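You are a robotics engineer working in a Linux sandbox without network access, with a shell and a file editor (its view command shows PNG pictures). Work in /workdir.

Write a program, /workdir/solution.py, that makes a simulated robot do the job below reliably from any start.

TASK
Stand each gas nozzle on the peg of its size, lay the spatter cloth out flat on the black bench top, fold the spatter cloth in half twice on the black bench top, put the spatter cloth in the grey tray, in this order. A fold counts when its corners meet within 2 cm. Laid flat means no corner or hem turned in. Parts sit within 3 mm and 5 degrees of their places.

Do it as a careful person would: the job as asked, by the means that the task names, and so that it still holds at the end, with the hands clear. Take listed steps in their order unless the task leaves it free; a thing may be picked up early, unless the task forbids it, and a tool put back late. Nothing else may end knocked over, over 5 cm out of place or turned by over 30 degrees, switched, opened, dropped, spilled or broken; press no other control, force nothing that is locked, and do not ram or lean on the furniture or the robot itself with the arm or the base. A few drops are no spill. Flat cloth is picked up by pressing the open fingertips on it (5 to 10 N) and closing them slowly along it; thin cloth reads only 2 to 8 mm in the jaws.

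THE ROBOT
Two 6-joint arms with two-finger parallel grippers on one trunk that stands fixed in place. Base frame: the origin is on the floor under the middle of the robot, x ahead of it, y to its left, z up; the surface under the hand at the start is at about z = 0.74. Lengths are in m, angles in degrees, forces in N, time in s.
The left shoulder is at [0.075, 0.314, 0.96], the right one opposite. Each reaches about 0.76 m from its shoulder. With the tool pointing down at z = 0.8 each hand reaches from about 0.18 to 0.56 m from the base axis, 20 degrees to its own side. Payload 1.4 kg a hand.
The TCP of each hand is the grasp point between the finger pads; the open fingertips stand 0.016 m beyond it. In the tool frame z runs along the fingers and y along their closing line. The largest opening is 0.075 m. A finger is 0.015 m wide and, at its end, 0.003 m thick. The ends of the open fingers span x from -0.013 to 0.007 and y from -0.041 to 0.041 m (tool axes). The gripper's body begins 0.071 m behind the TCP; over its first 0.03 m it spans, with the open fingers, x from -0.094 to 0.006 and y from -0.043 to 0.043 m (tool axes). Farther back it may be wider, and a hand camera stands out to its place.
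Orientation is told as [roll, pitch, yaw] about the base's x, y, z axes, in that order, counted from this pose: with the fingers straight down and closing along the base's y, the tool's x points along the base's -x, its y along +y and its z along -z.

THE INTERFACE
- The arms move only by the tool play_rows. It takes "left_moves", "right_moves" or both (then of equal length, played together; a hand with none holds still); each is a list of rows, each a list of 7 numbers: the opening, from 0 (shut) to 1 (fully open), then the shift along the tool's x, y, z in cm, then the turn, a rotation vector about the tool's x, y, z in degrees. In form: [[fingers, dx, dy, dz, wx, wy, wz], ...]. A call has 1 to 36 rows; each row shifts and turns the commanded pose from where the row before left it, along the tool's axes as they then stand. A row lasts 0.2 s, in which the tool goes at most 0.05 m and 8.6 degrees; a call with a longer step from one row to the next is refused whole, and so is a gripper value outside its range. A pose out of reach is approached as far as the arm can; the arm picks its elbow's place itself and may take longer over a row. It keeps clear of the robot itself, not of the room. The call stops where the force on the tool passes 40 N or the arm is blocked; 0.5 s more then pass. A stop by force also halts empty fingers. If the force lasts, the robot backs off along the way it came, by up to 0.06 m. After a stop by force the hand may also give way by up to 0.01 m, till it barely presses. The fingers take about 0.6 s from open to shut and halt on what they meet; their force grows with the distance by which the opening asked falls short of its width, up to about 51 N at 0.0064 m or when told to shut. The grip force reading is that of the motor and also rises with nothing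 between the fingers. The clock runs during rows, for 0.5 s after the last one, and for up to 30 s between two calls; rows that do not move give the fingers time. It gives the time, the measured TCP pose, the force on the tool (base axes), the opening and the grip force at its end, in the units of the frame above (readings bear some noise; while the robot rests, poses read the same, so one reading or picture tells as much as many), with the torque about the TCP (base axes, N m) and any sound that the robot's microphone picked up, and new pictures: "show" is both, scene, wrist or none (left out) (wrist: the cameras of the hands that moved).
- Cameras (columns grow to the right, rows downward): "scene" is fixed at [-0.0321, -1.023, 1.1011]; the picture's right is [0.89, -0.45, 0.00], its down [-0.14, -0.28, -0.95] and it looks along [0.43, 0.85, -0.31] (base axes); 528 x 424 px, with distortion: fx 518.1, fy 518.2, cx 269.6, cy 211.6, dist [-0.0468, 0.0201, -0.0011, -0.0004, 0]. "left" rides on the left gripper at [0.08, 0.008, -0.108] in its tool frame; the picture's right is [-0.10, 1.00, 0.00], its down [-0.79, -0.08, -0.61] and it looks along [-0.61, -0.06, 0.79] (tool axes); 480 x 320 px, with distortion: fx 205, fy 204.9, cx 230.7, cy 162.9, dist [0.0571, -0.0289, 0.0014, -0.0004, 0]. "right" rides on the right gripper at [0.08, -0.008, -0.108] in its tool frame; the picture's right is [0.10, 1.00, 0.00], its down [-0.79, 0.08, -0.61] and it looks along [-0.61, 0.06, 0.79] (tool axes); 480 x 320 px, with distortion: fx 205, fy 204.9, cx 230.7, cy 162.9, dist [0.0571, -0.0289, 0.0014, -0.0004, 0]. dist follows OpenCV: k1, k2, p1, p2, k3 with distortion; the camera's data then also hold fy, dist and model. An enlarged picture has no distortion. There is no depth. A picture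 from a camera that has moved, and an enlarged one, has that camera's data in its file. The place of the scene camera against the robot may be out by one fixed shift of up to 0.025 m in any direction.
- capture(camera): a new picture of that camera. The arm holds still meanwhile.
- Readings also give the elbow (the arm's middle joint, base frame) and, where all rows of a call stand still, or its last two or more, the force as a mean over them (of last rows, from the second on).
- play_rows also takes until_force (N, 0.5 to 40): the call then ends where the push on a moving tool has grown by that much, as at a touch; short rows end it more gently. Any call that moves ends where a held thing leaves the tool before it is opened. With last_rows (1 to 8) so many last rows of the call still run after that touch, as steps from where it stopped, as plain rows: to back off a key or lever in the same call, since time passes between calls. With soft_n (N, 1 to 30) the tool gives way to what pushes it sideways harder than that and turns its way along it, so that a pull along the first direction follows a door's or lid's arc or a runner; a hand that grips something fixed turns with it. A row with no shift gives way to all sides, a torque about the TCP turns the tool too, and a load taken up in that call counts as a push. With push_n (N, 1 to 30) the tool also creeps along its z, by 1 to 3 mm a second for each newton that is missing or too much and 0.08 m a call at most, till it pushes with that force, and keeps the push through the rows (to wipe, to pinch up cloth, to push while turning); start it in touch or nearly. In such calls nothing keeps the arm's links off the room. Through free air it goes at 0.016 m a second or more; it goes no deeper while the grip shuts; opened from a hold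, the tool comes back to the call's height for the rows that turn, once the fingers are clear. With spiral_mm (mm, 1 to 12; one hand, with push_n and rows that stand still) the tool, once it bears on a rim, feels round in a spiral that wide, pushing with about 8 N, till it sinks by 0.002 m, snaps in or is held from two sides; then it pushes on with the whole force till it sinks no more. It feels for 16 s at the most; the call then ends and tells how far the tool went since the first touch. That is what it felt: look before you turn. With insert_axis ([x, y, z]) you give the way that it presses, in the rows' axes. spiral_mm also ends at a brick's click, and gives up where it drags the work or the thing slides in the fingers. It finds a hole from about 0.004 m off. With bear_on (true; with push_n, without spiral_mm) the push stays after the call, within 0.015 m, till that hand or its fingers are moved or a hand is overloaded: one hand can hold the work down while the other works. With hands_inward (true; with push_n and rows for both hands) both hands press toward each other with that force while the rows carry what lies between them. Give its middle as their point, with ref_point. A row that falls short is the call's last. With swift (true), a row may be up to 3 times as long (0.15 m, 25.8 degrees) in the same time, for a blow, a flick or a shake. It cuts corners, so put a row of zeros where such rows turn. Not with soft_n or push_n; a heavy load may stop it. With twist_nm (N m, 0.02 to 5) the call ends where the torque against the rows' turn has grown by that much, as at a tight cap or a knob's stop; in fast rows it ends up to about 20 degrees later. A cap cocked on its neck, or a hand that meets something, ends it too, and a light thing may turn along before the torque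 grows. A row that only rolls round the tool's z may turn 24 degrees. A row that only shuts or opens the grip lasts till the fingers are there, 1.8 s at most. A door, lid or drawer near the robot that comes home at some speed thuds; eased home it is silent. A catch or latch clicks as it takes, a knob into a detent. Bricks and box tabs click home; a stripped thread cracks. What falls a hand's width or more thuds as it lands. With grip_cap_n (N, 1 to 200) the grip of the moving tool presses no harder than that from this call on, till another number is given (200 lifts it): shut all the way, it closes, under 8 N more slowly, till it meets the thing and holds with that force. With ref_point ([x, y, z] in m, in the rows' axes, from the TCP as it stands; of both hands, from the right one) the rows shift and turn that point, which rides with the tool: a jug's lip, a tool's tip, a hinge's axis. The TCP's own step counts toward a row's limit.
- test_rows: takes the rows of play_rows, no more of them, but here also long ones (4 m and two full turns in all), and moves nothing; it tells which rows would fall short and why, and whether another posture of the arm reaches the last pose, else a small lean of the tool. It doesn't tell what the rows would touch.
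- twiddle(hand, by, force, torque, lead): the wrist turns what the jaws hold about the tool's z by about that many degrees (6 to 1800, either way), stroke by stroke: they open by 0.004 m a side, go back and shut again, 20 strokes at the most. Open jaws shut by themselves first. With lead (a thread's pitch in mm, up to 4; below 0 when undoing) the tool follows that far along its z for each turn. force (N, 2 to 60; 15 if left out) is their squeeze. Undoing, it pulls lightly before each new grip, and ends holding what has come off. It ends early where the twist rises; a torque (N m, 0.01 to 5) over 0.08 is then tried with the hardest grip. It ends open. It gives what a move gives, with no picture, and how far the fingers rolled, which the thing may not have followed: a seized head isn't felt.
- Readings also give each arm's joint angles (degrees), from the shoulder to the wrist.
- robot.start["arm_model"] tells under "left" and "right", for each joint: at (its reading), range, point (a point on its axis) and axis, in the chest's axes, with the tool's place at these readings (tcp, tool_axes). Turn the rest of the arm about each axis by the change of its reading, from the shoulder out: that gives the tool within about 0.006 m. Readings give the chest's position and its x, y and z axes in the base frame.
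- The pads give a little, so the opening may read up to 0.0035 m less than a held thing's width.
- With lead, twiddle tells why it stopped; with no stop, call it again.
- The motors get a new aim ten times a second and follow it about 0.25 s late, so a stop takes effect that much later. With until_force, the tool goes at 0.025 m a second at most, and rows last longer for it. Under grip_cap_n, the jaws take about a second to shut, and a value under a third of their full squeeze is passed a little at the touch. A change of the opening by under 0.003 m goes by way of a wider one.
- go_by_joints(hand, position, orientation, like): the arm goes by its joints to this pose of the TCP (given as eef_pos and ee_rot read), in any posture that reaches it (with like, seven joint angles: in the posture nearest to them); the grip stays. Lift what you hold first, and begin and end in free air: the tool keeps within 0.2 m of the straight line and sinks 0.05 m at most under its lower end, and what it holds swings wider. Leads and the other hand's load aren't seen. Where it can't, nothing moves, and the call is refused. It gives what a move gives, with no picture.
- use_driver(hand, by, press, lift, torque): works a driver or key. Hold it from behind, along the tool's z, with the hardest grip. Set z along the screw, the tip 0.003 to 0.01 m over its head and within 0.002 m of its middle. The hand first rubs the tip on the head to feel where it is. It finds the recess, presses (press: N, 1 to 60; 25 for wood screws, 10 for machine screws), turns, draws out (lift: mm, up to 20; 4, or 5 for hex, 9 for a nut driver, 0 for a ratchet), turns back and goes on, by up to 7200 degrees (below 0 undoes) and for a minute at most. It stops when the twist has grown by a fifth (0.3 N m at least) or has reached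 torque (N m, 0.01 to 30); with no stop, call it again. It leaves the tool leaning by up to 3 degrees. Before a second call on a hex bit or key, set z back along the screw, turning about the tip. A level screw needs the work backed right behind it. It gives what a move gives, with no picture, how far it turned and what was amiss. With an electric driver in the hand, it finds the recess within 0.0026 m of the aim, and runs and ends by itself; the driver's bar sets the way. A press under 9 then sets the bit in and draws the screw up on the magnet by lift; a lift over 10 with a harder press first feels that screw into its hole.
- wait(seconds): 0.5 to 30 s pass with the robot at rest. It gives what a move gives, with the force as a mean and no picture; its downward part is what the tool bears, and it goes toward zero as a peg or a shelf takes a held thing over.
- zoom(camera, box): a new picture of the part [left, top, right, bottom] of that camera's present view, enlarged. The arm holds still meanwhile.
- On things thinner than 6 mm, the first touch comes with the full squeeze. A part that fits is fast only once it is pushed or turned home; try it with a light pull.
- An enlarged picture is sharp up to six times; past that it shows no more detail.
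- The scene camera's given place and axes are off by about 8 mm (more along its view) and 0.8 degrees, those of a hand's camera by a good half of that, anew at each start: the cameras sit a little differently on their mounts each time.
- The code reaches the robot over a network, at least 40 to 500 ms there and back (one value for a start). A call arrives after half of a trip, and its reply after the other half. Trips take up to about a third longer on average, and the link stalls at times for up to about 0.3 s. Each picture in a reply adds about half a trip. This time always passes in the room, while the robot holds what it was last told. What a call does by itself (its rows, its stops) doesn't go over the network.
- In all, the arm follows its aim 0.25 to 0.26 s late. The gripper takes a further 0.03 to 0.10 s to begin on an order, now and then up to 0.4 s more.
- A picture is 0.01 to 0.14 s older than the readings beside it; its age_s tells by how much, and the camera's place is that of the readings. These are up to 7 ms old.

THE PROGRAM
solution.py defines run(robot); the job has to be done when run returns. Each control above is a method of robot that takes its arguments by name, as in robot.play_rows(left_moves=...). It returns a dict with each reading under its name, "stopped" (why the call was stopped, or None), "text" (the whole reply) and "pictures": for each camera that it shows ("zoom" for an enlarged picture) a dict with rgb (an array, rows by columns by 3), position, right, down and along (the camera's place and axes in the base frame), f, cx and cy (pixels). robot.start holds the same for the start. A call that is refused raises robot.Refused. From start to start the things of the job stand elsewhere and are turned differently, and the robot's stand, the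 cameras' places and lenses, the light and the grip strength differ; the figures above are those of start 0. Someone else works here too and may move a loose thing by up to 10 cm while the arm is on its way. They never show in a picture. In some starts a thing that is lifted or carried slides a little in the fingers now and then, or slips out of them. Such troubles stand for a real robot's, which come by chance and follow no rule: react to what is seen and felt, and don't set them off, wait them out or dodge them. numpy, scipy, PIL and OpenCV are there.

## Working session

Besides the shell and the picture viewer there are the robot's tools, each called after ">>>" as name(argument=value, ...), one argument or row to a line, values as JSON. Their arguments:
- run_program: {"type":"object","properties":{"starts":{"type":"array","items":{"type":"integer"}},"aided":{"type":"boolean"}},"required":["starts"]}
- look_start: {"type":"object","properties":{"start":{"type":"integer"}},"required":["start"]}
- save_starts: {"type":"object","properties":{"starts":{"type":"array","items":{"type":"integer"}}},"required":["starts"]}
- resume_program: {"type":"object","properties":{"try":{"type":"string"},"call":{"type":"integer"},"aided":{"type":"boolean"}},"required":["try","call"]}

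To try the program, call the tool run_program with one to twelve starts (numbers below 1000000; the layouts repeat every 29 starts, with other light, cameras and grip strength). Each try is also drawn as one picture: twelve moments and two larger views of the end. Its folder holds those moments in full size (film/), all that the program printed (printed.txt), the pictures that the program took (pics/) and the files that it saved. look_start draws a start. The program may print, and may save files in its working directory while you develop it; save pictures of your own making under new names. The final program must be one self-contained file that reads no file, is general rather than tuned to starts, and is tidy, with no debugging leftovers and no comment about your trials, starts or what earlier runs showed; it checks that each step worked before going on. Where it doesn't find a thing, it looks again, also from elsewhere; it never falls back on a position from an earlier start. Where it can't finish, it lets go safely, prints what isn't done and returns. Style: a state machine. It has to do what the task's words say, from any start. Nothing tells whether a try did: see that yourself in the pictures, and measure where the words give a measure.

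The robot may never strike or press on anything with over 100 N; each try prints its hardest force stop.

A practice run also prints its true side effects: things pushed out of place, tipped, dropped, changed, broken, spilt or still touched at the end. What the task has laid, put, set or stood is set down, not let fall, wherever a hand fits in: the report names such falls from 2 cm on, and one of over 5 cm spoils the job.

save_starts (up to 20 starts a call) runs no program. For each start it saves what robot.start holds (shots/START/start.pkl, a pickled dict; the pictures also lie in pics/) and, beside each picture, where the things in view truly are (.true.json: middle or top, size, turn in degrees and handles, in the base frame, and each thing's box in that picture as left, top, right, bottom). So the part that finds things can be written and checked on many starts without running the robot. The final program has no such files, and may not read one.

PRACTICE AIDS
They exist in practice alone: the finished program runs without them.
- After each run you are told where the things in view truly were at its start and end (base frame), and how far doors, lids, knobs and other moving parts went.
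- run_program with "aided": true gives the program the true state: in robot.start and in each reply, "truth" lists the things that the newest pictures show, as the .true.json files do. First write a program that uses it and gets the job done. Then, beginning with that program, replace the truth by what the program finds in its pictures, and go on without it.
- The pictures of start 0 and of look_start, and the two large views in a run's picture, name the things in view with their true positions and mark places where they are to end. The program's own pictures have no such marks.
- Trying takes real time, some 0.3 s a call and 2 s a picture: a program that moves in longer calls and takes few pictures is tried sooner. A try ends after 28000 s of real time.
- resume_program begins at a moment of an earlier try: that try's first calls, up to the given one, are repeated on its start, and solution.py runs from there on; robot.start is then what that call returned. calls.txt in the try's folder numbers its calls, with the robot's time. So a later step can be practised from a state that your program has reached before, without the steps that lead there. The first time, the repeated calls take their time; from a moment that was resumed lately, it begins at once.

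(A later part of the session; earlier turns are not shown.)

```bash
cd /workdir; cat src/70_cloth.py
```

```text
# ---------------------------------------------------------------- working the cloth

class Pinch:
    """How a corner is taken: the jaws' opening and where they are set against its hems."""

    def __init__(self, opening, along, inward, layers=1):
        self.opening, self.along, self.inward, self.layers = opening, along, inward, layers
        self.top = 0.0015 * layers

    def place(self, corner):
        return corner.inside(self.along, self.inward)

    def goal(self, arm, corner):
        """Both fingertips on the cloth, closing along the first hem."""
        place = self.place(corner)
        return place, arm.tilted(place, wrapped(heading(corner.ways[0]) + 90, 180))

    def find(self, view, guess):
        return guess.on_outline(cloth_edges(view, BENCH + self.top), 0.05)

    def holds(self, arm):
        return arm.width > 0.0009


class FlapPinch(Pinch):
    """For a corner that lies on top of other cloth."""

    def find(self, view, guess):
        return guess.on_cloth(view)


class BlindPinch(Pinch):
    """For a place that is no true corner."""

    def find(self, view, guess):
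        return guess


class EdgePinch:
    """One fingertip stands on the layers; the other pushes their edge toward it from the bench."""

    def __init__(self, opening, bite, rise, least):
        self.opening, self.bite, self.rise, self.least = opening, bite, rise, least
        self.top = max(0.002, rise / 2)

    def goal(self, edge, R):
        inward = edge.ways[1]
        slope = self.rise / self.opening * np.sign(R[:2, 1] @ inward)
        return edge.inside(0, self.bite - self.opening / 2), turn(rolling_axis(R) * slope) @ R

    def holds(self, arm):
        return arm.width > self.least


class ClothWork:
    """Lays the cloth flat, folds it and puts it in the tray."""

    HEM = Pinch(0.045, 0.033, 0.013)
    FLAP = FlapPinch(0.045, 0.031, 0.011, layers=2)
    TIP = BlindPinch(0.045, 0.035, 0.0)
    END = EdgePinch(0.055, 0.044, 0.0025, 0.0009)
    CREASE = EdgePinch(0.058, 0.042, 0.005, 0.002)

    def __init__(self, left, right, room):
        self.left, self.right, self.room = left, right, room
        self.arms = (left, right)
        self.hands = Hands(left, right)
        self.near = max(0.225, room.strip.point(-PLATE[0] / 2)[0] + 0.003)
        self.middle = room.strip.p[1] - 0.275
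        self.near_hem_tried, self.seek_flaps = False, True
        self.leads = {left: 0.002, right: 0.002}  # of the pinch for the first fold past a side's middle

    # ---- looking

    def look(self, arm, around=None, margin=0.0):
        view = arm.look(around, margin)
        view.hide(self.room.strip.space())
        for body in (self.left if arm is self.right else self.right).bodies():
            view.hide(body)
        return view

    def find_tray(self):
        for x, y, yaw in ((0.08, -0.28, -80), (0.0, -0.42, 0), (0.1, -0.1, -80), (0.15, -0.5, -20)):
            view = self.right.look_from([self.near + x, self.middle + y, 1.01], yaw, 0.0)
            self.room.add(view)
            tray = Tray(view)
            if tray.found:
                self.room.tray = tray
                return
        raise Trouble('the tray is not to be seen')

    def overview(self):
        """The cloth's outline as the left camera sees it."""
        self.right.park()
        views = []
        for x, y, yaw in ((0.0, 0.0, 0), (0.12, 0.1, -25), (0.1, -0.08, 20), (0.05, 0.25, -60)):
            self.left.reach_out([self.near + x, max(self.middle, -0.06) + y, 0.99], yaw, 0.0)
            views.append(self.look(self.left))
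            self.room.add(views[-1])
            outline = Outline(views)
            if outline.found and outline.whole:
                break
        if not outline.found:
            raise Trouble('the cloth is not to be seen')
        return outline

    def find_corner(self, arm, guess, pinch):
        """The corner as seen from where the hand is, else from the sides."""
        for yaw in (None, -70 * arm.side, 0, 70 * arm.side):
            if yaw is None and not clear_of_stand(arm.camera(), guess.p - [0.02, 0]):
                continue
            if yaw is not None:
                place = [max(guess.p[0], 0.27), guess.p[1] + 0.02 * np.sign(yaw)]
                arm.travel(*arm.stretched(place, 0.11, pointing(yaw)), height=0.86)
            corner = pinch.find(self.look(arm, [at(guess.p, BENCH)], 0.09), guess)
            if corner is not None:
                return corner
        raise Trouble('a corner of the cloth is not where it was')

    # ---- taking hold

    def take(self, corners, pinch):
        """Pinches the cloth at a corner for each arm named; gives the corners as they lay."""
        corners = dict(corners)
        todo = list(corners)
        for attempt in range(3):
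            hands = Hands(*todo)
            hands.hover([pinch.goal(arm, corners[arm]) for arm in todo], 0.075, pinch.opening)
            for arm in todo:
                corners[arm] = self.find_corner(arm, corners[arm], pinch)
            hands.pinch([pinch.goal(arm, corners[arm]) for arm in todo], pinch.opening,
                        8.0 + attempt, pinch.top)
            todo = [arm for arm in todo if not pinch.holds(arm)]
            if not todo:
                return corners
            Hands(*todo).let_go(pinch.opening, 0.04)
        raise Trouble('the fingers get no hold on the cloth')

    def carry(self, hands, legs, step=0.025):
        hands.go(legs, 0.0, step)
        if min(arm.width for arm in hands.arms) < 0.0004:
            raise Trouble('the cloth has slipped out')

    def put_down(self):
        """Lays whatever cloth the hands hold on the bench and takes them off it."""
        clearance = self.room.clearances()
        holding = [arm for arm in self.arms if arm.grip == 0 and arm.width > 0.0004]
        if holding:
            tips = [arm.tips() for arm in holding]
            back = np.clip(min(tip[0] for tip in tips) - self.near, 0, tips[0][2] - BENCH)
            places = [tip[:2] - [back, 0] for tip in tips]
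            Hands(*holding).follow([[
                tips_at(place, 0.012 if clearance([place])[0] > 0.03 else 0.045, arm.pose()[1])
                for arm, place in zip(holding, places)]], 0.0, 0.015)
            Hands(*holding).let_go()
        for arm in self.arms:
            if arm.tips()[2] < BENCH + 0.06:
                Hands(arm).rise(0.08, arm.grip)

    def abreast(self, places, height, axes):
        """Poses with the fingertips over two places, both tilted forward as far as reach asks."""
        for tilt in range(0, 91, 5):
            forward = turn([0, -np.radians(tilt), 0])
            poses = [tips_at(place, height, forward @ R) for place, R in zip(places, axes)]
            if all(arm.reaches(*pose) for arm, pose in zip(self.arms, poses)):
                return poses
        raise Trouble('the hands do not reach far enough')

    # ---- laying flat

    def choose_place(self):
        """Picks the place for the flat cloth that leaves the most room round it."""
        clearance = self.room.clearances()

        def worth(y):
            sides = round_trip(rectangle((self.near + SHORT / 2 - 0.015, y), 0, SHORT - 0.03, LONG))
            return min(clearance(sides).min(), 0.04) - 0.05 * abs(y)

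        self.middle = max(self.room.strip.p[1] - np.arange(0.24, 0.34, 0.004), key=worth)

    def take_turned_hem(self, free, flap):
        """Takes the free corner and the flap that the other end of its long hem forms."""
        flap = Corner(flap.p, flap.ways[::-1])
        first, second = self.arms if flap.p[1] > free.p[1] else self.arms[::-1]
        self.take({first: flap}, self.FLAP)
        place, R = first.tips(), first.pose()[1]
        aside = first.stretched(free.inside(0.32, 0.08), 0.12, pointing(heading(rolling_axis(R)) / 2))
        self.carry(Hands(first), [[tips_at(place, 0.045, R)], [aside]], 0.02)
        self.take({second: free}, self.HEM)
        Hands(second).rise(0.06, 0.0)
        return 0.362, [self.TURNED * (arm is first) for arm in self.arms]

    def take_hem(self, ends, pinch):
        self.take(zip(self.arms, ends), pinch)
        span = min(0.372, length(self.left.tips() - self.right.tips()) + 0.005)
        return span, [self.TURNED * (end.ways[1][0] < 0) for end in ends]

    def widest_tips(self, outline):
        """Two tips of the outline, far apart and in reach, each with its way inward."""
        pairs = [sorted(pair, key=lambda end: -end.p[1]) for pair in outline.vertex_pairs(0.13, LONG)]
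        if not pairs:
            raise Trouble('the cloth lies in a heap')
        ends = max(pairs, key=lambda pair: pair[0].p[1] - pair[1].p[1] - 0.3 * max(end.p[0] for end in pair))
        return [Corner(end.p, [unit(outline.hull.mean(0) - end.p), end.ways[1]]) for end in ends]

    TURNED = 0.04  # how much sooner a hand lands that holds the hem turned over
    # ahead of the near hem's place, height, narrowing of the span
    LIFT = [(0.12, 0.2, 0.0), (0.24, 0.34, 0.0), (0.35, 0.34, 0.0)]
    DRAPE = [(0.355, 0.27, 0.0), (0.29, 0.235, 0.0), (0.2, 0.175, 0.0), (0.11, 0.11, 0.0), (-0.005, 0.035, 0.0)]
    LAND = [(0.013, 0.009, 0.02)]

    def drape(self, span, leads):
        """Lifts the cloth by its near hem till it hangs, and lays it down toward the robot.

        The hands land moving inward, so that the corners beyond the fingers trail outward.
        """
        for path, step in ((self.LIFT, 0.03), (self.DRAPE, 0.022), (self.LAND, 0.01)):
            self.carry(self.hands, [
                self.abreast([(self.near + x + lead * (height < 0.2), self.middle + arm.side * (span - less) / 2)
                              for arm, lead in zip(self.arms, leads)], height, [pointing(0)] * 2)
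                for x, height, less in path], step)
        self.hands.let_go(0.045, 0.07)

    def smooth(self):
        """Presses on both near corners and draws them apart, which undoes the pinches' ridges."""
        corners = []
        for arm in self.arms:
            guess = Corner(arm.tips()[:2] + [-0.02, 0.025 * arm.side],
                           [np.array([0.0, -arm.side]), np.array([1.0, 0.0])])
            corners.append(self.find_corner(arm, guess, self.HEM))
        starts = [corner.inside(0.013, 0.016) for corner in corners]
        pull = np.clip((LONG - length(corners[0].p - corners[1].p)) / 2, 0, 0.04) + 0.01
        way = unit(starts[0] - starts[1])
        self.hands.slide([[(start + share * (way * pull * arm.side - [0.012, 0]), pointing(0))
                           for arm, start in zip(self.arms, starts)] for share in (0, 0.5, 1)],
                         0.0015, 3.0)

    def lay_flat(self, outline, open_side=None):
        """One pass of hanging the cloth by a long hem and laying it down.

        The near hem is tried first; of a folded cloth, the hem on its open side is taken.
        """
        self.choose_place()
        liked = np.array([-0.006 if self.near_hem_tried else -0.05, 0]) if open_side is None else open_side
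        hems = [(flaw + ends[0].ways[1] @ liked, ends) for flaw, ends in outline.whole_hems()]
        turned = outline.turned_hem()
        self.near_hem_tried = False
        if hems:
            span, leads = self.take_hem(min(hems, key=lambda hem: hem[0])[1], self.HEM)
            self.near_hem_tried = not any(leads)
        elif turned and self.seek_flaps:
            self.seek_flaps = False
            span, leads = self.take_turned_hem(*turned)
        else:
            span, leads = self.take_hem(self.widest_tips(outline), self.TIP)
        self.seek_flaps = True
        self.drape(span, leads)
        if self.near_hem_tried:
            self.smooth()

    @staticmethod
    def is_flat(corners):
        return (np.all(np.abs(side_lengths(corners) - [LONG, SHORT] * 2 - 0.007) < 0.019)
                and max(corner.blunt for corner in corners) < 0.012)

    # ---- the first fold

    RIDGE = 0.045  # the jaws' opening for a pinch in the middle of a side
    LAYING = [(0.12, 0.99), (0.32, 0.88), (0.56, 0.65), (0.8, 0.28), (1.0, 0.0)]

    @staticmethod
    def middle_of(first, second, side):
        """The middle of the edge between two corners; the cloth lies on this side of it."""
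        way = unit(second.p - first.p)
        return Corner((first.p + second.p) / 2, [way, across(way) * side])

    @staticmethod
    def onto_edge(edge, edges):
        along, inward = ((edges - edge.p) @ np.array(edge.ways).T).T
        inward = inward[(np.abs(along) < 0.015) & (np.abs(inward) < 0.05)]
        if len(inward) == 0:
            raise Trouble('an edge of the cloth is not where it was')
        return Corner(edge.inside(0, np.median(inward)), edge.ways)

    def measure_sides(self, corners):
        """The two corners and the middle of each hand's side, as that hand sees them."""
        sides = {self.left: (corners[0], corners[3]), self.right: (corners[1], corners[2])}
        middles = [self.middle_of(*ends, -arm.side) for arm, ends in sides.items()]
        self.hands.hover([(edge.inside(0, 0.02), arm.tilted(edge.p, heading(edge.ways[1])))
                          for arm, edge in zip(self.arms, middles)], 0.078, self.RIDGE)
        for k, (arm, ends) in enumerate(sides.items()):
            edges = cloth_edges(self.look(arm), BENCH + 0.0015)
            sides[arm] = [end.on_outline(edges, 0.05, (0.012, 0.07)) or end for end in ends]
            middles[k] = self.onto_edge(self.middle_of(*sides[arm], -arm.side), edges)
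        return sides, middles

    def imbalance(self, arm, ends):
        """How much longer the near half of the held side is than the far half, or None."""
        edges, tips = cloth_edges(self.look(arm), BENCH + 0.0015), arm.tips()[:2]
        guesses = [Corner(end.p + unit(tips - end.p) * self.RIDGE * 0.7, end.ways) for end in ends]
        near, far = (guess.on_outline(edges, 0.05, (0.008, 0.05)) for guess in guesses)
        if near is None or far is None:
            return None
        return length(near.p - tips) - length(far.p - tips)

    def take_middles(self, corners):
        """Pinches up a ridge at the middle of each short side; gives the places."""
        sides, middles = self.measure_sides(corners)
        places = [edge.inside(self.leads[arm], 0.02) for arm, edge in zip(self.arms, middles)]
        goals = {arm: (place, arm.tilted(place, heading(edge.ways[1])))
                 for arm, place, edge in zip(self.arms, places, middles)}
        todo = list(self.arms)
        for attempt in range(3):
            Hands(*todo).hover([goals[arm] for arm in todo], 0.06, self.RIDGE)
            Hands(*todo).pinch([goals[arm] for arm in todo], self.RIDGE, 8.0 + attempt, 0.0015)
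            todo = [arm for arm in todo if not self.HEM.holds(arm)]
            if not todo:
                break
            Hands(*todo).let_go(self.RIDGE, 0.04)
        self.carry(self.hands, [[tips_at(place, 0.04, R) for place, R in goals.values()]], 0.015)
        self.note = imbalances = [self.imbalance(arm, sides[arm]) or 0.0 for arm in self.arms]
        if np.abs(imbalances).max() > 0.02:
            for arm, imbalance in zip(self.arms, imbalances):
                self.leads[arm] -= 0.18 * imbalance
            raise Trouble('the cloth is not held at its middle')
        return places

    def fold_first(self, corners):
        """Lifts the cloth by the middles of its short sides and lays it down toward the robot.

        The hands come down along an arc, so that both halves trail behind the crease.
        """
        places = self.take_middles(corners)
        end = np.array([max(0.28, self.near), self.middle])
        span = length(self.left.tips()[:2] - self.right.tips()[:2]) + 0.004
        hang = (SHORT - self.RIDGE) / 2 + 0.002
        axes = [pointing(heading(places[1] - places[0]) + half) for half in (0, 180)]
        self.carry(self.hands, [self.abreast(places, height, axes) for height in (0.07, hang + 0.03)], 0.02)

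        def leg(share, height):
            tilt = turn([0, -np.radians(25 * share), 0])
            return self.abreast([end + [(hang + 0.09) * (1 - share), arm.side * span / 2]
                                 for arm in self.arms], height,
                                [tilt @ pointing(-90 * arm.side) for arm in self.arms])

        self.carry(self.hands, [leg(0.0, hang + 0.03)], 0.02)
        self.carry(self.hands, [leg(share, 0.012 + (hang - 0.012) * rise)
                                for share, rise in self.LAYING], 0.015)
        self.hands.let_go(0.025)

    @staticmethod
    def is_halved(corners, slack=1.0):
        """Whether the outline, seen along the crease, is that of the cloth with its corners met."""
        near, crease, far, hems = (side_lengths(corners) - [SHORT / 2, LONG] * 2) / slack
        return (max(abs(near), abs(far)) < 0.017 and abs(near + far) < 0.022
                and abs(crease) < 0.025 and -0.02 < hems < 0.035)

    # ---- turning on the bench

    def slide_round(self, start, ends, size, fingers, top):
        """Slides the folded cloth from a (middle, yaw) to the best of the (cost, middle, yaw)."""
        clearance = self.room.clearances()

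        def room(middle, yaw):
            sides = round_trip(rectangle(middle, yaw, *size))
            return min(clearance(sides).min(), sides[:, 0].min() - self.near + 0.035, 0.02)

        _, *end = max(ends, key=lambda option: room(*option[1:]) - option[0])
        offsets = np.mgrid[-4:5, -4:9].reshape(2, -1).T * 0.01
        legs = []
        for share in np.linspace(0, 1, 7):
            middle, yaw = (first + (last - first) * share for first, last in zip(start, end))
            if 0 < share < 1:
                middle = middle + max(offsets, key=lambda o: room(middle + o, yaw) - 0.3 * length(o))
            goals = [fingers(arm, middle, yaw, share) for arm in self.arms]
            legs.append([(place, arm.stretched(place, 0.0, R)[1])
                         for arm, (place, R) in zip(self.arms, goals)])
        self.hands.slide(legs, top)
        return end[0]

    def turn_lengthways(self, corners):
        """Turns the once folded cloth till its long side points ahead."""
        def fingers(arm, middle, yaw, share):
            place = middle - direction(yaw) * 0.125 * arm.side
            return place, arm.leaning(at(place, 0), pointing(yaw + 45 - 45 * arm.side), 20 * share)

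        ends = [(1e-4 * abs(yaw + 10) + 0.05 * abs(y),
                 np.array([self.near + np.sin(np.radians(-yaw)) * SHORT / 4 + direction(yaw)[0] * LONG / 2, y]), yaw)
                for y in self.middle + np.arange(-0.2, 0.15, 0.01) for yaw in range(-35, 1, 5)]
        self.slide_round(middle_and_yaw(corners), ends, (LONG, SHORT / 2), fingers, 0.003)

    def turn_to_tray(self, corners):
        """Turns the twice folded cloth till its last crease faces the tray."""
        def fingers(arm, middle, yaw, share):
            return middle + direction(yaw + 40) * 0.085 * arm.side, pointing(np.clip(yaw - 50, -50, 55))

        tray = self.room.tray
        ends = [(4e-4 * abs(off) + 0.1 * (far - 0.3) + 0.1 * abs(aside),
                 tray.p + direction(tray.yaw + 90 + off) * far + [aside, 0], tray.yaw + 90 + off)
                for off in range(-20, 21, 5) for far in (0.3, 0.32) for aside in (-0.03, 0, 0.03)]
        return self.slide_round(middle_and_yaw(corners), ends, (LONG / 2, SHORT / 2), fingers, 0.005)

    # ---- the second fold

    INSET = 0.02  # of the fingers from the long sides
    DRAW = 0.9
    OVER = np.array([-0.008, 0.010])

    def facing(self, places, height, way):
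        """Poses of both hands that face each other and close along the way."""
        return [tips_at(place, height, pointing(heading(way) - 90 * arm.side, 28))
                for arm, place in zip(self.arms, places)]

    def take_end(self, corners, way, pinch):
        """Pinches all layers at the near end; gives the corners as they lay."""
        ends = list(corners[:2])
        axes = [R for _, R in self.facing([end.p for end in ends], 0.0, way)]

        def goals():
            return [pinch.goal(Corner(end.p - across(way) * arm.side * self.INSET, [across(way), way]), R)
                    for arm, end, R in zip(self.arms, ends, axes)]

        self.hands.hover(goals(), 0.06, pinch.opening)
        for k, arm in enumerate(self.arms):
            edges = cloth_edges(self.look(arm, [at(ends[k].p, BENCH)], 0.07), BENCH + pinch.top * 1.5)
            ends[k] = ends[k].on_outline(edges, 0.05) or ends[k]
        self.hands.pinch(goals(), pinch.opening, 9.0, pinch.top, [way * self.DRAW] * 2, pinch.rise)
        return ends

    def find_far_end(self, guesses, within):
        """The far corners, each as its own hand sees it, else as the other hand does."""
        edges = [cloth_edges(self.look(arm)) for arm in self.arms]
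        return [guess.on_outline(edges[k], within, (0.01, 0.06))
                or guess.on_outline(edges[1 - k], within, (0.01, 0.06))
                for k, guess in enumerate(guesses)]

    def lower_halves(self, far, way):
        """The length of the cloth between the crease and the far end, at each hand's side."""
        lengths = []
        for arm, corner in zip(self.arms, far):
            edges = cloth_edges(self.look(arm), BENCH + 0.008) - corner.p
            side = edges[np.abs(edges @ across(way) * arm.side + 0.015) < 0.025]
            lengths.append(-(side @ way).min() if len(side) else np.nan)
        return lengths

    def fold_second(self, corners):
        """Carries the near end over onto the far end, which the lift first draws into reach."""
        way = unit(corners[0].ways[1] + corners[1].ways[1])
        ends = self.take_end(corners, way, self.END)
        tips = np.array([arm.tips()[:2] for arm in self.arms])
        holds = np.array([[(end.p - place) @ way, (place - ends[0].p) @ across(way)]
                          for place, end in zip(tips, ends)]) + self.OVER
        base = tips - way * max(0.0, tips[:, 0].min() - 0.265) / way[0]
        self.carry(self.hands, [self.facing(tips, 0.05, way)], 0.015)
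        self.carry(self.hands, [self.facing(base + way * ahead, height, way) for ahead, height in
                                ((0.0, 0.1), (0.0, 0.25), (0.01, 0.17), (0.06, 0.12))], 0.02)
        far = [Corner(place + way * 0.24 + across(way) * arm.side * 0.025,
                      [-across(way) * arm.side, -way]) for arm, place in zip(self.arms, base)]
        for within, path in ((0.1, ((0.08, 0.08), (0.035, 0.045))), (0.03, ((0.012, 0.022), (0.0, 0.018)))):
            found = self.find_far_end(far, within)
            if found[0] is None and within > 0.05:
                raise Trouble('the far end of the cloth is not to be seen')
            far[0] = found[0] or far[0]
            if None not in found and abs(length(found[0].p - found[1].p) - SHORT / 2) < 0.03:
                way = -across(unit(found[0].p - found[1].p))
            far[1] = Corner(far[0].p - across(way) * SHORT / 2, far[1].ways)
            goals = far[0].p + holds @ np.array([way, across(way)])
            self.carry(self.hands, [self.facing(goals - way * short, height, way) for short, height in path],
                       0.015)
        self.hands.follow([self.facing(goals, 0.016, way)], 0.0, 0.01)
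        self.note = self.lower_halves(far, way)
        (self.comb_out if self.COMB else self.shed)(goals, way)
        return far[0].p - way * LONG / 4 - across(way) * SHORT / 4

    def shed(self, places, way):
        """Opens the jaws and draws them forward off the end, which lays it out."""
        self.hands.play(self.hands.grips([0.1, 0.2, 0.3, 0.3]))
        self.hands.go([self.facing(places + way * ahead, up, way)
                       for ahead, up in ((0.025, 0.016), (0.05, 0.02), (0.07, 0.05), (0.05, 0.11))], 0.3, 0.01)

    COMB = (0.009, 0.011, 0.095)

    def comb_out(self, places, way):
        """Lets the end go. The right hand holds the cloth down while the left jaws draw it flat."""
        left, right = Hands(self.left), Hands(self.right)
        play, height, far = self.COMB
        right.play(right.grips([0.1, 0.2, 0.3, 0.3]))
        right.go([self.facing(places + way * ahead, up, way)[1:]
                  for ahead, up in ((0.025, 0.02), (0.05, 0.05), (0.05, 0.11))], 0.3, 0.012)
        pin, R = places[0] - way * 0.125 - across(way) * 0.035, pointing(heading(way) + 90, 30)
        right.go([[tips_at(pin - across(way) * aside, up, R)]
                  for aside, up in ((0.1, 0.11), (0.0, 0.07))], 0.0, 0.025)
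        right.set_down([(pin, R)], 0.005, 6.0)
        grip = (self.left.width + play) / FULL_OPENING
        left.play(left.grips([grip] * 3))
        for share in (0.5, 1.0):
            left.follow([self.facing(places + way * far * share, height, way)[:1]], grip, 0.006)
        left.play(left.grips([0.3, 0.4, 0.4]))
        left.follow([self.facing(places + way * (far + 0.02), up, way)[:1] for up in (0.03, 0.1)], 0.4, 0.015)
        right.lift_off(6.0)

    WIPE = (0.12, 2.0, 12.0)

    def wipe(self, corners, strokes=2):
        """Holds the cloth down where its creases meet and strokes the layers out to their corners."""
        left, right = Hands(self.left), Hands(self.right)
        first, force, weight = self.WIPE
        hub, way = corners[1].p, unit(corners[3].p - corners[0].p + corners[2].p - corners[1].p)
        slant, far = unit(corners[3].p - hub), length(corners[3].p - hub)
        axes = [R for _, R in self.facing([hub, hub], 0.0, way)]
        pin = (hub + slant * 0.04, axes[1])
        stroke = [[(place, self.left.stretched(place, 0.0, axes[0])[1])]
                  for place in hub + np.linspace(first + 0.04, far + 0.005, 5)[:, None] * slant]
        self.hands.hover([stroke[0][0], pin], 0.06, 0.0)
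        right.set_down([pin], 0.006, weight)
        for _ in range(strokes):
            left.slide(stroke, 0.005, force)
        right.lift_off(weight)

    # ---- into the tray

    def packet(self, place):
        """The folded cloth's outline as the right camera sees it."""
        self.left.park()
        self.right.reach_out(at(place - [0.05, 0.03], 0.95), 0, 0.0)
        outline = Outline([self.look(self.right)], BENCH + 0.005)
        if not outline.found:
            raise Trouble('the cloth is not to be seen')
        return outline

    @staticmethod
    def is_quartered(corners, slack=1.0):
        lengths = side_lengths(corners) - [SHORT / 2 + 0.005, LONG / 2 + 0.008] * 2
        return np.abs(lengths).max() < 0.025 * slack

    def faces_tray(self, corners):
        middle, yaw = middle_and_yaw(corners)
        tray = self.room.tray
        return abs(yaw - 90 - tray.yaw) < 32 and abs((middle - tray.p) @ across(tray.way)) < 0.08

    def is_in_tray(self):
        """Whether the whole outline of the cloth is seen inside the tray's rim."""
        tray = self.room.tray
        self.right.reach_out(at(tray.p - [0.08, 0], 0.98), 0, 0.0)
        outline = Outline([self.look(self.right)], BENCH + 0.015)
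        if not outline.found:
            raise Trouble('the cloth is not to be seen')
        self.note = np.abs((outline.hull - tray.p) @ np.array([tray.way, across(tray.way)]).T).max()
        return self.note < TRAY_SIDE / 2 + 0.012

    def put_in_tray(self, corners):
        """Draws the folded cloth by the middle of its last crease low over the tray's rim."""
        arm, tray, pinch = self.right, self.room.tray, self.CREASE
        hands, edge = Hands(arm), self.middle_of(corners[0], corners[1], 1)
        if self.room.clearances()([edge.inside(0, -0.02)])[0] < 0.015:
            raise Trouble('the folded cloth lies too near the tray')
        for attempt in range(3):
            R = arm.tilted(edge.p, heading(edge.ways[0]))
            hands.hover([pinch.goal(edge, R)], 0.075, pinch.opening)
            view = self.look(arm, [at(edge.p, BENCH)], 0.07)
            edge = self.onto_edge(edge, cloth_edges(view, BENCH + 0.008))
            hands.pinch([pinch.goal(edge, R)], pinch.opening, 10.0 + attempt, pinch.top,
                        [edge.ways[1] * self.DRAW], pinch.rise)
            if pinch.holds(arm):
                break
            hands.let_go(pinch.opening, 0.04)
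        else:
            raise Trouble('the fingers get no hold on the folded cloth')
        start, end = arm.tips()[:2], tray.p + tray.way * 0.09
        yaws = heading(edge.ways[0]), tray.yaw
        legs = [[arm.stretched(start + (end - start) * share, height,
                               pointing(np.interp(share, (0, 1), yaws)))]
                for share, height in ((0.0, 0.03), (0.05, 0.07), (0.2, 0.08), (0.8, 0.08), (1.0, 0.05),
                                      (1.0, 0.022))]
        self.carry(hands, legs[:5], 0.02)
        self.carry(hands, legs[5:], 0.015)
        hands.let_go(0.026, 0.14)
```

```bash
cd /workdir; cat src/90_job.py src/25_cloth.py
```

```text
# ---------------------------------------------------------------- the job

class Job:
    """The state machine. A state does one step or check and gives the next state."""

    STEPS = ('stand the nozzles on their pegs', 'lay the cloth flat', 'fold the cloth once',
             'fold the cloth twice', 'put the cloth in the tray')

    def __init__(self, robot):
        link = Link(robot)
        self.left, self.right = Arm(link, 'left'), Arm(link, 'right')
        self.troubles = (Trouble, robot.Refused)
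        self.nozzles = self.cloth = self.outline = self.corners = self.place = None
        self.done = 0  # of the steps
        # how often a state may be entered, and the state that follows trouble in it
        self.rules = {
            self.survey: (3, self.survey),
            self.find_nozzles: (12, self.find_nozzles),
            self.move_nozzle: (20, self.find_nozzles),
            self.find_tray: (2, self.find_tray),
            self.check_flat: (14, self.check_flat),
            self.lay_flat: (12, self.check_flat),
            self.fold_first: (5, self.check_flat),
            self.check_halved: (12, self.check_halved),
            self.unfold: (3, self.check_flat),
            self.turn_lengthways: (5, self.check_halved),
            self.fold_second: (4, self.check_halved),
            self.wipe: (4, self.check_quartered),
            self.check_quartered: (12, self.check_quartered),
            self.turn_to_tray: (3, self.check_quartered),
            self.put_in_tray: (3, self.check_quartered),
            self.check_tray: (3, self.check_tray),
        }

    def run(self, state):
        visits = collections.Counter()
        while state is not None and visits[state] < self.rules[state][0]:
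            visits[state] += 1
            try:
                state = state()
            except self.troubles as trouble:
                print(f'{state.__name__}: {trouble}')
                self.free_hands()
                state = self.rules[state][1]
        self.free_hands()
        for arm in (self.left, self.right):
            arm.park()
        if self.done < len(self.STEPS):
            print('Not done:', '; '.join(self.STEPS[self.done:]))

    def free_hands(self):
        work = self.cloth or self.nozzles
        if work is not None:
            work.put_down()

    # ---- the nozzles

    def survey(self):
        survey = Survey(self.left, self.right)
        if not survey.make():
            raise Trouble('the peg strip is not seen well enough')
        self.right.park()
        self.nozzles = NozzleWork(self.left, survey.strip, Room(survey.strip))
        return self.find_nozzles

    def find_nozzles(self):
        self.nozzles.search()
        if len(self.nozzles.seated) == len(SIZES):
            self.done = 1
            return self.find_tray
        if not self.nozzles.loose:
            raise Trouble('a nozzle is not to be seen')
        return self.move_nozzle

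    def move_nozzle(self):
        self.nozzles.move_one()
        return self.move_nozzle if self.nozzles.loose else self.find_nozzles

    # ---- the cloth

    def find_tray(self):
        self.left.park()
        self.cloth = ClothWork(self.left, self.right, self.nozzles.room)
        self.cloth.find_tray()
        return self.check_flat

    def check_flat(self):
        self.outline = self.cloth.overview()
        self.corners = self.outline.corners()
        self.done = 2 if self.cloth.is_flat(self.corners) else 1
        return self.fold_first if self.done == 2 else self.lay_flat

    def lay_flat(self):
        self.cloth.lay_flat(self.outline)
        return self.check_flat

    def fold_first(self):
        self.cloth.fold_first(self.corners)
        return self.check_halved

    def check_halved(self):
        self.outline = self.cloth.overview()
        yaw = self.outline.lengthways(-45)
        self.corners = self.outline.corners(yaw)
        if not self.cloth.is_halved(self.corners, 2.0 if self.done == 3 else 1.0):
            return self.unfold
        self.done = 3
        return self.turn_lengthways if yaw < -45 else self.fold_second

    def unfold(self):
        self.cloth.lay_flat(self.outline, across(direction(middle_and_yaw(self.corners)[1])))
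        return self.check_flat

    def turn_lengthways(self):
        self.cloth.turn_lengthways(self.corners)
        return self.check_halved

    def fold_second(self):
        self.place = self.cloth.fold_second(self.corners)
        return self.wipe

    def look_at_packet(self):
        outline = self.cloth.packet(self.place)
        self.corners = outline.corners(outline.lengthways(40))
        self.place = middle_and_yaw(self.corners)[0]

    def wipe(self):
        self.look_at_packet()
        self.cloth.wipe(self.corners)
        return self.check_quartered

    def check_quartered(self):
        self.look_at_packet()
        if self.done < 4 and not self.cloth.is_quartered(self.corners, 1.5):
            return self.wipe
        self.done = 4
        return self.put_in_tray if self.cloth.faces_tray(self.corners) else self.turn_to_tray

    def turn_to_tray(self):
        self.place = self.cloth.turn_to_tray(self.corners)
        return self.check_quartered

    def put_in_tray(self):
        self.cloth.put_in_tray(self.corners)
        return self.check_tray

    def check_tray(self):
        if self.cloth.is_in_tray():
            self.done = 5


def run(robot):
    job = Job(robot)
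    job.run(job.survey)


# ---------------------------------------------------------------- the bench and the tray

class Room:
    """A map of what stands in the way on the bench: pale things, the tray and the strip."""

    GRID = Grid((0.05, -0.85), (1.0, 0.95), 0.005)

    def __init__(self, strip):
        self.strip, self.tray = strip, None
        self.pale, self.bare = np.zeros((2, *self.GRID.shape), bool)

    def add(self, view):
        lightness, plain = view.pale()
        lightness, seen = view.from_above(lightness, self.GRID, BENCH)
        plain = seen & (view.from_above(plain.astype(np.uint8), self.GRID, BENCH)[0] > 0)
        pale = (plain & (lightness > 0.5)).astype(np.uint8)
        things = np.zeros_like(pale)
        for contour in cv2.findContours(pale, cv2.RETR_EXTERNAL, cv2.CHAIN_APPROX_SIMPLE)[0]:
            if cv2.contourArea(contour) * self.GRID.step ** 2 > 0.003:
                cv2.fillConvexPoly(things, cv2.convexHull(contour), 1)
        self.pale |= things > 0
        self.bare |= plain & (things == 0) & (np.abs(lightness) < 0.3)

    def clearances(self, low_things=True):
        """A function that gives the distance of points from the things; negative inside."""
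        taken = (self.pale & ~self.bare).astype(np.uint8)
        taken = cv2.morphologyEx(taken, cv2.MORPH_OPEN, np.ones((3, 3)))
        taken = cv2.morphologyEx(taken, cv2.MORPH_CLOSE, np.ones((15, 15)))
        boxes = [rectangle(self.strip.p, np.degrees(self.strip.pose[2]), *PLATE[:2])]
        boxes += [self.tray.corners] if self.tray else []
        for box in boxes if low_things else []:
            cv2.fillConvexPoly(taken, self.GRID.cell(box)[:, ::-1].round().astype(np.int32), 1)
        distances = np.minimum(cv2.distanceTransform(1 - taken, cv2.DIST_L2, 5), 100)
        distances -= cv2.distanceTransform(taken, cv2.DIST_L2, 5)
        return lambda points: self.GRID.step * map_coordinates(
            distances, self.GRID.cell(points).T, order=1, mode='nearest')


class Tray:
    """The tray as a pale square; its way is the axis that points most to the right."""

    def __init__(self, view):
        lightness, plain = view.pale()
        votes = np.where(plain, np.clip(lightness * 4 - 0.8, -0.4, 1), 0)
        size, z = (TRAY_SIDE, TRAY_SIDE), BENCH + TRAY_HEIGHT
        grid = Grid(view.p[:2] - 0.6, view.p[:2] + 0.6, 0.008)
        _, place, yaw = best_box(view, votes, grid, z, size, range(-45, 45, 6))
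        grid = Grid(place - 0.24, place + 0.24, 0.003)
        match, self.p, yaw = best_box(view, votes, grid, z, size, np.arange(-6, 7, 1.5) + yaw)
        self.yaw = wrapped(yaw, 90)
        self.way = -across(direction(self.yaw))
        self.corners = rectangle(self.p, self.yaw, *size)
        self.match, self.found = match, match > 0.6


# ---------------------------------------------------------------- the cloth in the picture

def cloth_mask(view):
    orange = ((view.warmth > 0.14) & (view.redness > 0.28 * view.warmth)
              & (view.redness < 0.85 * view.warmth) & (view.hidden == 0))
    return cv2.morphologyEx(orange.astype(np.uint8), cv2.MORPH_OPEN, np.ones((3, 3)))


def cloth_patches(view, z):
    """The contours of all large pieces of cloth in the picture."""
    contours, _ = cv2.findContours(cloth_mask(view), cv2.RETR_EXTERNAL, cv2.CHAIN_APPROX_NONE)
    least = min(0.01 * view.hidden.size, (0.04 * view.f / (view.p[2] - z)) ** 2)
    return [contour[:, 0] for contour in contours if cv2.contourArea(contour) > least]


def cloth_edges(view, z=BENCH + 0.002):
    """Points of the cloth's outline that are really seen, on a level plane."""
    pixels = np.vstack(cloth_patches(view, z) + [np.zeros((0, 2), int)])
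    margin = 2 * int(2 + view.f / 80) + 1
    blind = cv2.dilate(view.hidden, np.ones((margin, margin)))
    blind[:3] = blind[-3:] = blind[:, :3] = blind[:, -3:] = 1
    return view.on_plane(pixels[blind[pixels[:, 1], pixels[:, 0]] == 0], z)[:, :2]


def fitted_line(points, way):
    """A point on the line through the points, and its direction as near as may be to the way."""
    line = cv2.fitLine(points.astype(np.float32), cv2.DIST_L1, 0, 1e-4, 1e-3).ravel().astype(float)
    return line[2:], line[:2] * np.sign(line[:2] @ way)


class Corner:
    """A corner of the cloth and the ways in which its two hems leave it."""

    def __init__(self, p, ways, blunt=0.0):
        self.p, self.ways, self.blunt = p, ways, blunt

    @property
    def angle(self):
        return float(np.degrees(np.arccos(np.clip(self.ways[0] @ self.ways[1], -1, 1))))

    def inside(self, first, second):
        """The place so far along the first hem and so far along the second."""
        return self.p + self.ways[0] * first + self.ways[1] * second

    def on_outline(self, edges, within=0.04, span=(0.006, 0.05)):
        """This corner as these outline points show it, or None."""
        near = edges[np.linalg.norm(edges - self.p, axis=1) < within + span[1]]
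        if len(near) < 10:
            return None
        tip = near[np.argmin(near @ (self.ways[0] + self.ways[1]))]
        offsets = edges - tip
        distances = np.linalg.norm(offsets, axis=1)
        lines = []
        for way, other in (self.ways, self.ways[::-1]):
            hem = edges[(distances > span[0]) & (distances < span[1])
                        & (offsets @ way > offsets @ other)]
            if len(hem) < 5 or np.ptp(hem @ way) < 0.012:
                return None
            lines.append(fitted_line(hem, way))
        corner = Corner(tip, [way for _, way in lines])
        if length(tip - self.p) > within or not 50 < corner.angle < 130:
            return None
        normals = np.array([across(way) for _, way in lines])
        crossing = np.linalg.solve(normals, [across(way) @ point for point, way in lines])
        corner.blunt = float(np.linalg.norm(near - crossing, axis=1).min())
        corner.p = crossing if corner.blunt < 0.006 else tip
        return corner

    def on_cloth(self, view, within=0.05):
        """This corner where it lies on top of other cloth, found by its hems' shadows, or None."""
        grid = Grid(self.p - 0.12, self.p + 0.12, 0.001)
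        inner = cv2.erode(cloth_mask(view), np.ones((9, 9))).astype(np.float32)
        light, seen = view.from_above(view.light, grid, BENCH + 0.004)
        inner = view.from_above(inner, grid, BENCH + 0.004)[0] * seen
        around = (cv2.GaussianBlur(light * inner, (0, 0), 4)
                  / (cv2.GaussianBlur(inner, (0, 0), 4) + 1e-3))
        dark = (around - cv2.GaussianBlur(light, (0, 0), 0.8)) * (inner > 0.99)
        dark = np.clip(dark / np.sqrt((dark ** 2).sum() / (inner.sum() + 1) + 1e-12), -1.0, 1.0)
        steps = np.arange(-within, within, grid.step)
        places = self.p + np.stack(np.meshgrid(steps, steps), -1).reshape(-1, 2)
        scores, ways = [], []
        for way in self.ways:
            trials = [direction(heading(way) + off) for off in range(-18, 19, 2)]
            lines = np.array([map_coordinates(
                dark, grid.cell(places[:, None] + np.linspace(0.002, 0.06, 30)[:, None] * trial).T,
                order=1).mean(0) for trial in trials])
            scores.append(lines.max(0))
            ways.append(np.array(trials)[lines.argmax(0)])
        best = np.argmax(np.sqrt(np.maximum(scores, 0)).sum(0))
        corner = Corner(places[best], [way[best] for way in ways])
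        corner.score = [score[best] for score in scores]
        return corner if min(corner.score) > 0.2 else None


def middle_and_yaw(corners):
    """Of the cloth with these corners; the yaw is that from its near side to its far side."""
    places = np.array([corner.p for corner in corners])
    return places.mean(0), heading(places[2:].sum(0) - places[:2].sum(0))


def side_lengths(corners):
    """Of the near, right, far and left side."""
    return np.array([length(corners[k].p - corners[k - 3].p) for k in range(4)])


class Outline:
    """The cloth's outline on the bench, from views of one camera."""

    GRID = Grid((0.05, -0.85), (0.95, 0.6), 0.002)

    def __init__(self, views, z=BENCH + 0.002):
        cloth, seen = np.zeros((2, *self.GRID.shape), bool)
        for view in views:
            mask = np.zeros_like(view.hidden)
            cv2.drawContours(mask, [patch[:, None] for patch in cloth_patches(view, z)], -1, 1, -1)
            mask, shown = view.from_above(mask, self.GRID, z)
            cloth |= shown & (mask > 0)
            seen |= shown
        _, labels, boxes, _ = cv2.connectedComponentsWithStats(
            cv2.dilate(cloth.astype(np.uint8), np.ones((25, 25))))
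        self.found = len(boxes) > 1
        if not self.found:
            return
        cloth &= labels == 1 + boxes[1:, 4].argmax()
        points = self.GRID.place(np.argwhere(cloth)).astype(np.float32)
        self.hull = cv2.convexHull(points)[:, 0].astype(float)
        self.area = cv2.contourArea(self.hull.astype(np.float32))
        edges = np.vstack([cloth_edges(view, z) for view in views])
        low, high = self.hull.min(0) - 0.01, self.hull.max(0) + 0.01
        self.edges = edges[((edges > low) & (edges < high)).all(1)]
        blind = cv2.dilate((~seen).astype(np.uint8), np.ones((7, 7)))
        self.whole = not blind[tuple(self.GRID.cell(self.polygon()).round().astype(int).T)].any()

    def polygon(self):
        return cv2.approxPolyDP(self.hull.astype(np.float32), 0.012, True)[:, 0].astype(float)

    def lengthways(self, yaw):
        """The heading of the outline's longer axis, as near as may be to this yaw."""
        _, size, angle = cv2.minAreaRect(self.hull.astype(np.float32))
        return yaw + wrapped(angle + 90 * (size[1] > size[0]) - yaw, 180)

    def corners(self, yaw=0.0):
        """Near left, near right, far right and far left corner as seen along about this yaw."""
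        middle, size, angle = cv2.minAreaRect(self.hull.astype(np.float32))
        quarters = round((yaw - angle) / 90)
        box = rectangle(middle, angle + 90 * quarters, *(size[::-1] if quarters % 2 else size))
        corners = []
        for k, (sideways, lengthways) in enumerate([(1, 3), (0, 2), (3, 1), (2, 0)]):
            guess = Corner(box[k], [unit(box[sideways] - box[k]), unit(box[lengthways] - box[k])])
            corner = guess.on_outline(self.edges, 0.07, (0.025, 0.09))
            if corner is None:
                guess.blunt = float(np.linalg.norm(self.hull - guess.p, axis=1).min())
            corners.append(corner or guess)
        return corners

    def vertex_pairs(self, least, most):
        """Pairs of the outline's vertices so far apart, as corners of a hem that would join them."""
        polygon, middle = self.polygon(), self.hull.mean(0)
        for first, second in itertools.combinations(polygon, 2):
            if least < length(second - first) < most:
                way = unit(second - first)
                inward = across(way) * np.sign(across(way) @ (middle - first))
                yield Corner(first, [way, inward]), Corner(second, [-way, inward])

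    def whole_hems(self):
        """The long hems that lie out with both their corners, each with a measure of its flaws."""
        hems = []
        for guesses in self.vertex_pairs(LONG - 0.07, LONG + 0.04):
            ends = [guess.on_outline(self.edges, 0.03, (0.01, 0.07)) for guess in guesses]
            if None in ends or ((self.hull - guesses[0].p) @ guesses[0].ways[1]).min() < -0.04:
                continue
            skew = max(abs(wrapped(heading(way) - heading(guessed)))
                       for end, guess in zip(ends, guesses) for way, guessed in zip(end.ways, guess.ways))
            flaw = (max(0.0, LONG - length(ends[0].p - ends[1].p)) + skew / 1500
                    + max(end.blunt for end in ends))
            if skew < 30 and flaw < 0.08:
                hems.append((flaw, sorted(ends, key=lambda end: -end.p[1])))
        return hems

    def turned_hem(self):
        """The best square corner, and where the other end of its long hem lies if turned in."""
        polygon, options = self.polygon(), []
        for k, vertex in enumerate(polygon):
            ways = [unit(polygon[(k + step) % len(polygon)] - vertex) for step in (1, -1)]
            for guess in (Corner(vertex, ways), Corner(vertex, ways[::-1])):
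                corner = guess.on_outline(self.edges, 0.03, (0.01, 0.14))
                if corner is not None:
                    opposite = np.linalg.norm(self.hull - corner.inside(LONG, SHORT), axis=1).min()
                    options.append((abs(corner.angle - 90) / 200 + opposite, corner))
        if not options:
            return None
        free = min(options, key=lambda option: option[0])[1]
        inward = across(free.ways[0]) * np.sign(across(free.ways[0]) @ free.ways[1])
        along, deep = ((self.edges - free.p) @ way for way in (free.ways[0], inward))
        hem_end = along[np.abs(deep) < 0.01].max()
        crease = self.edges[(deep > 0.015) & (deep < 0.15) & (along > hem_end - 0.03)]
        if len(crease) < 5:
            return None
        origin, way = fitted_line(crease, inward)
        ways = [mirrored(hem, np.zeros(2), way) for hem in (-free.ways[0], inward)]
        return free, Corner(mirrored(free.inside(LONG, 0), origin, way), ways)
```

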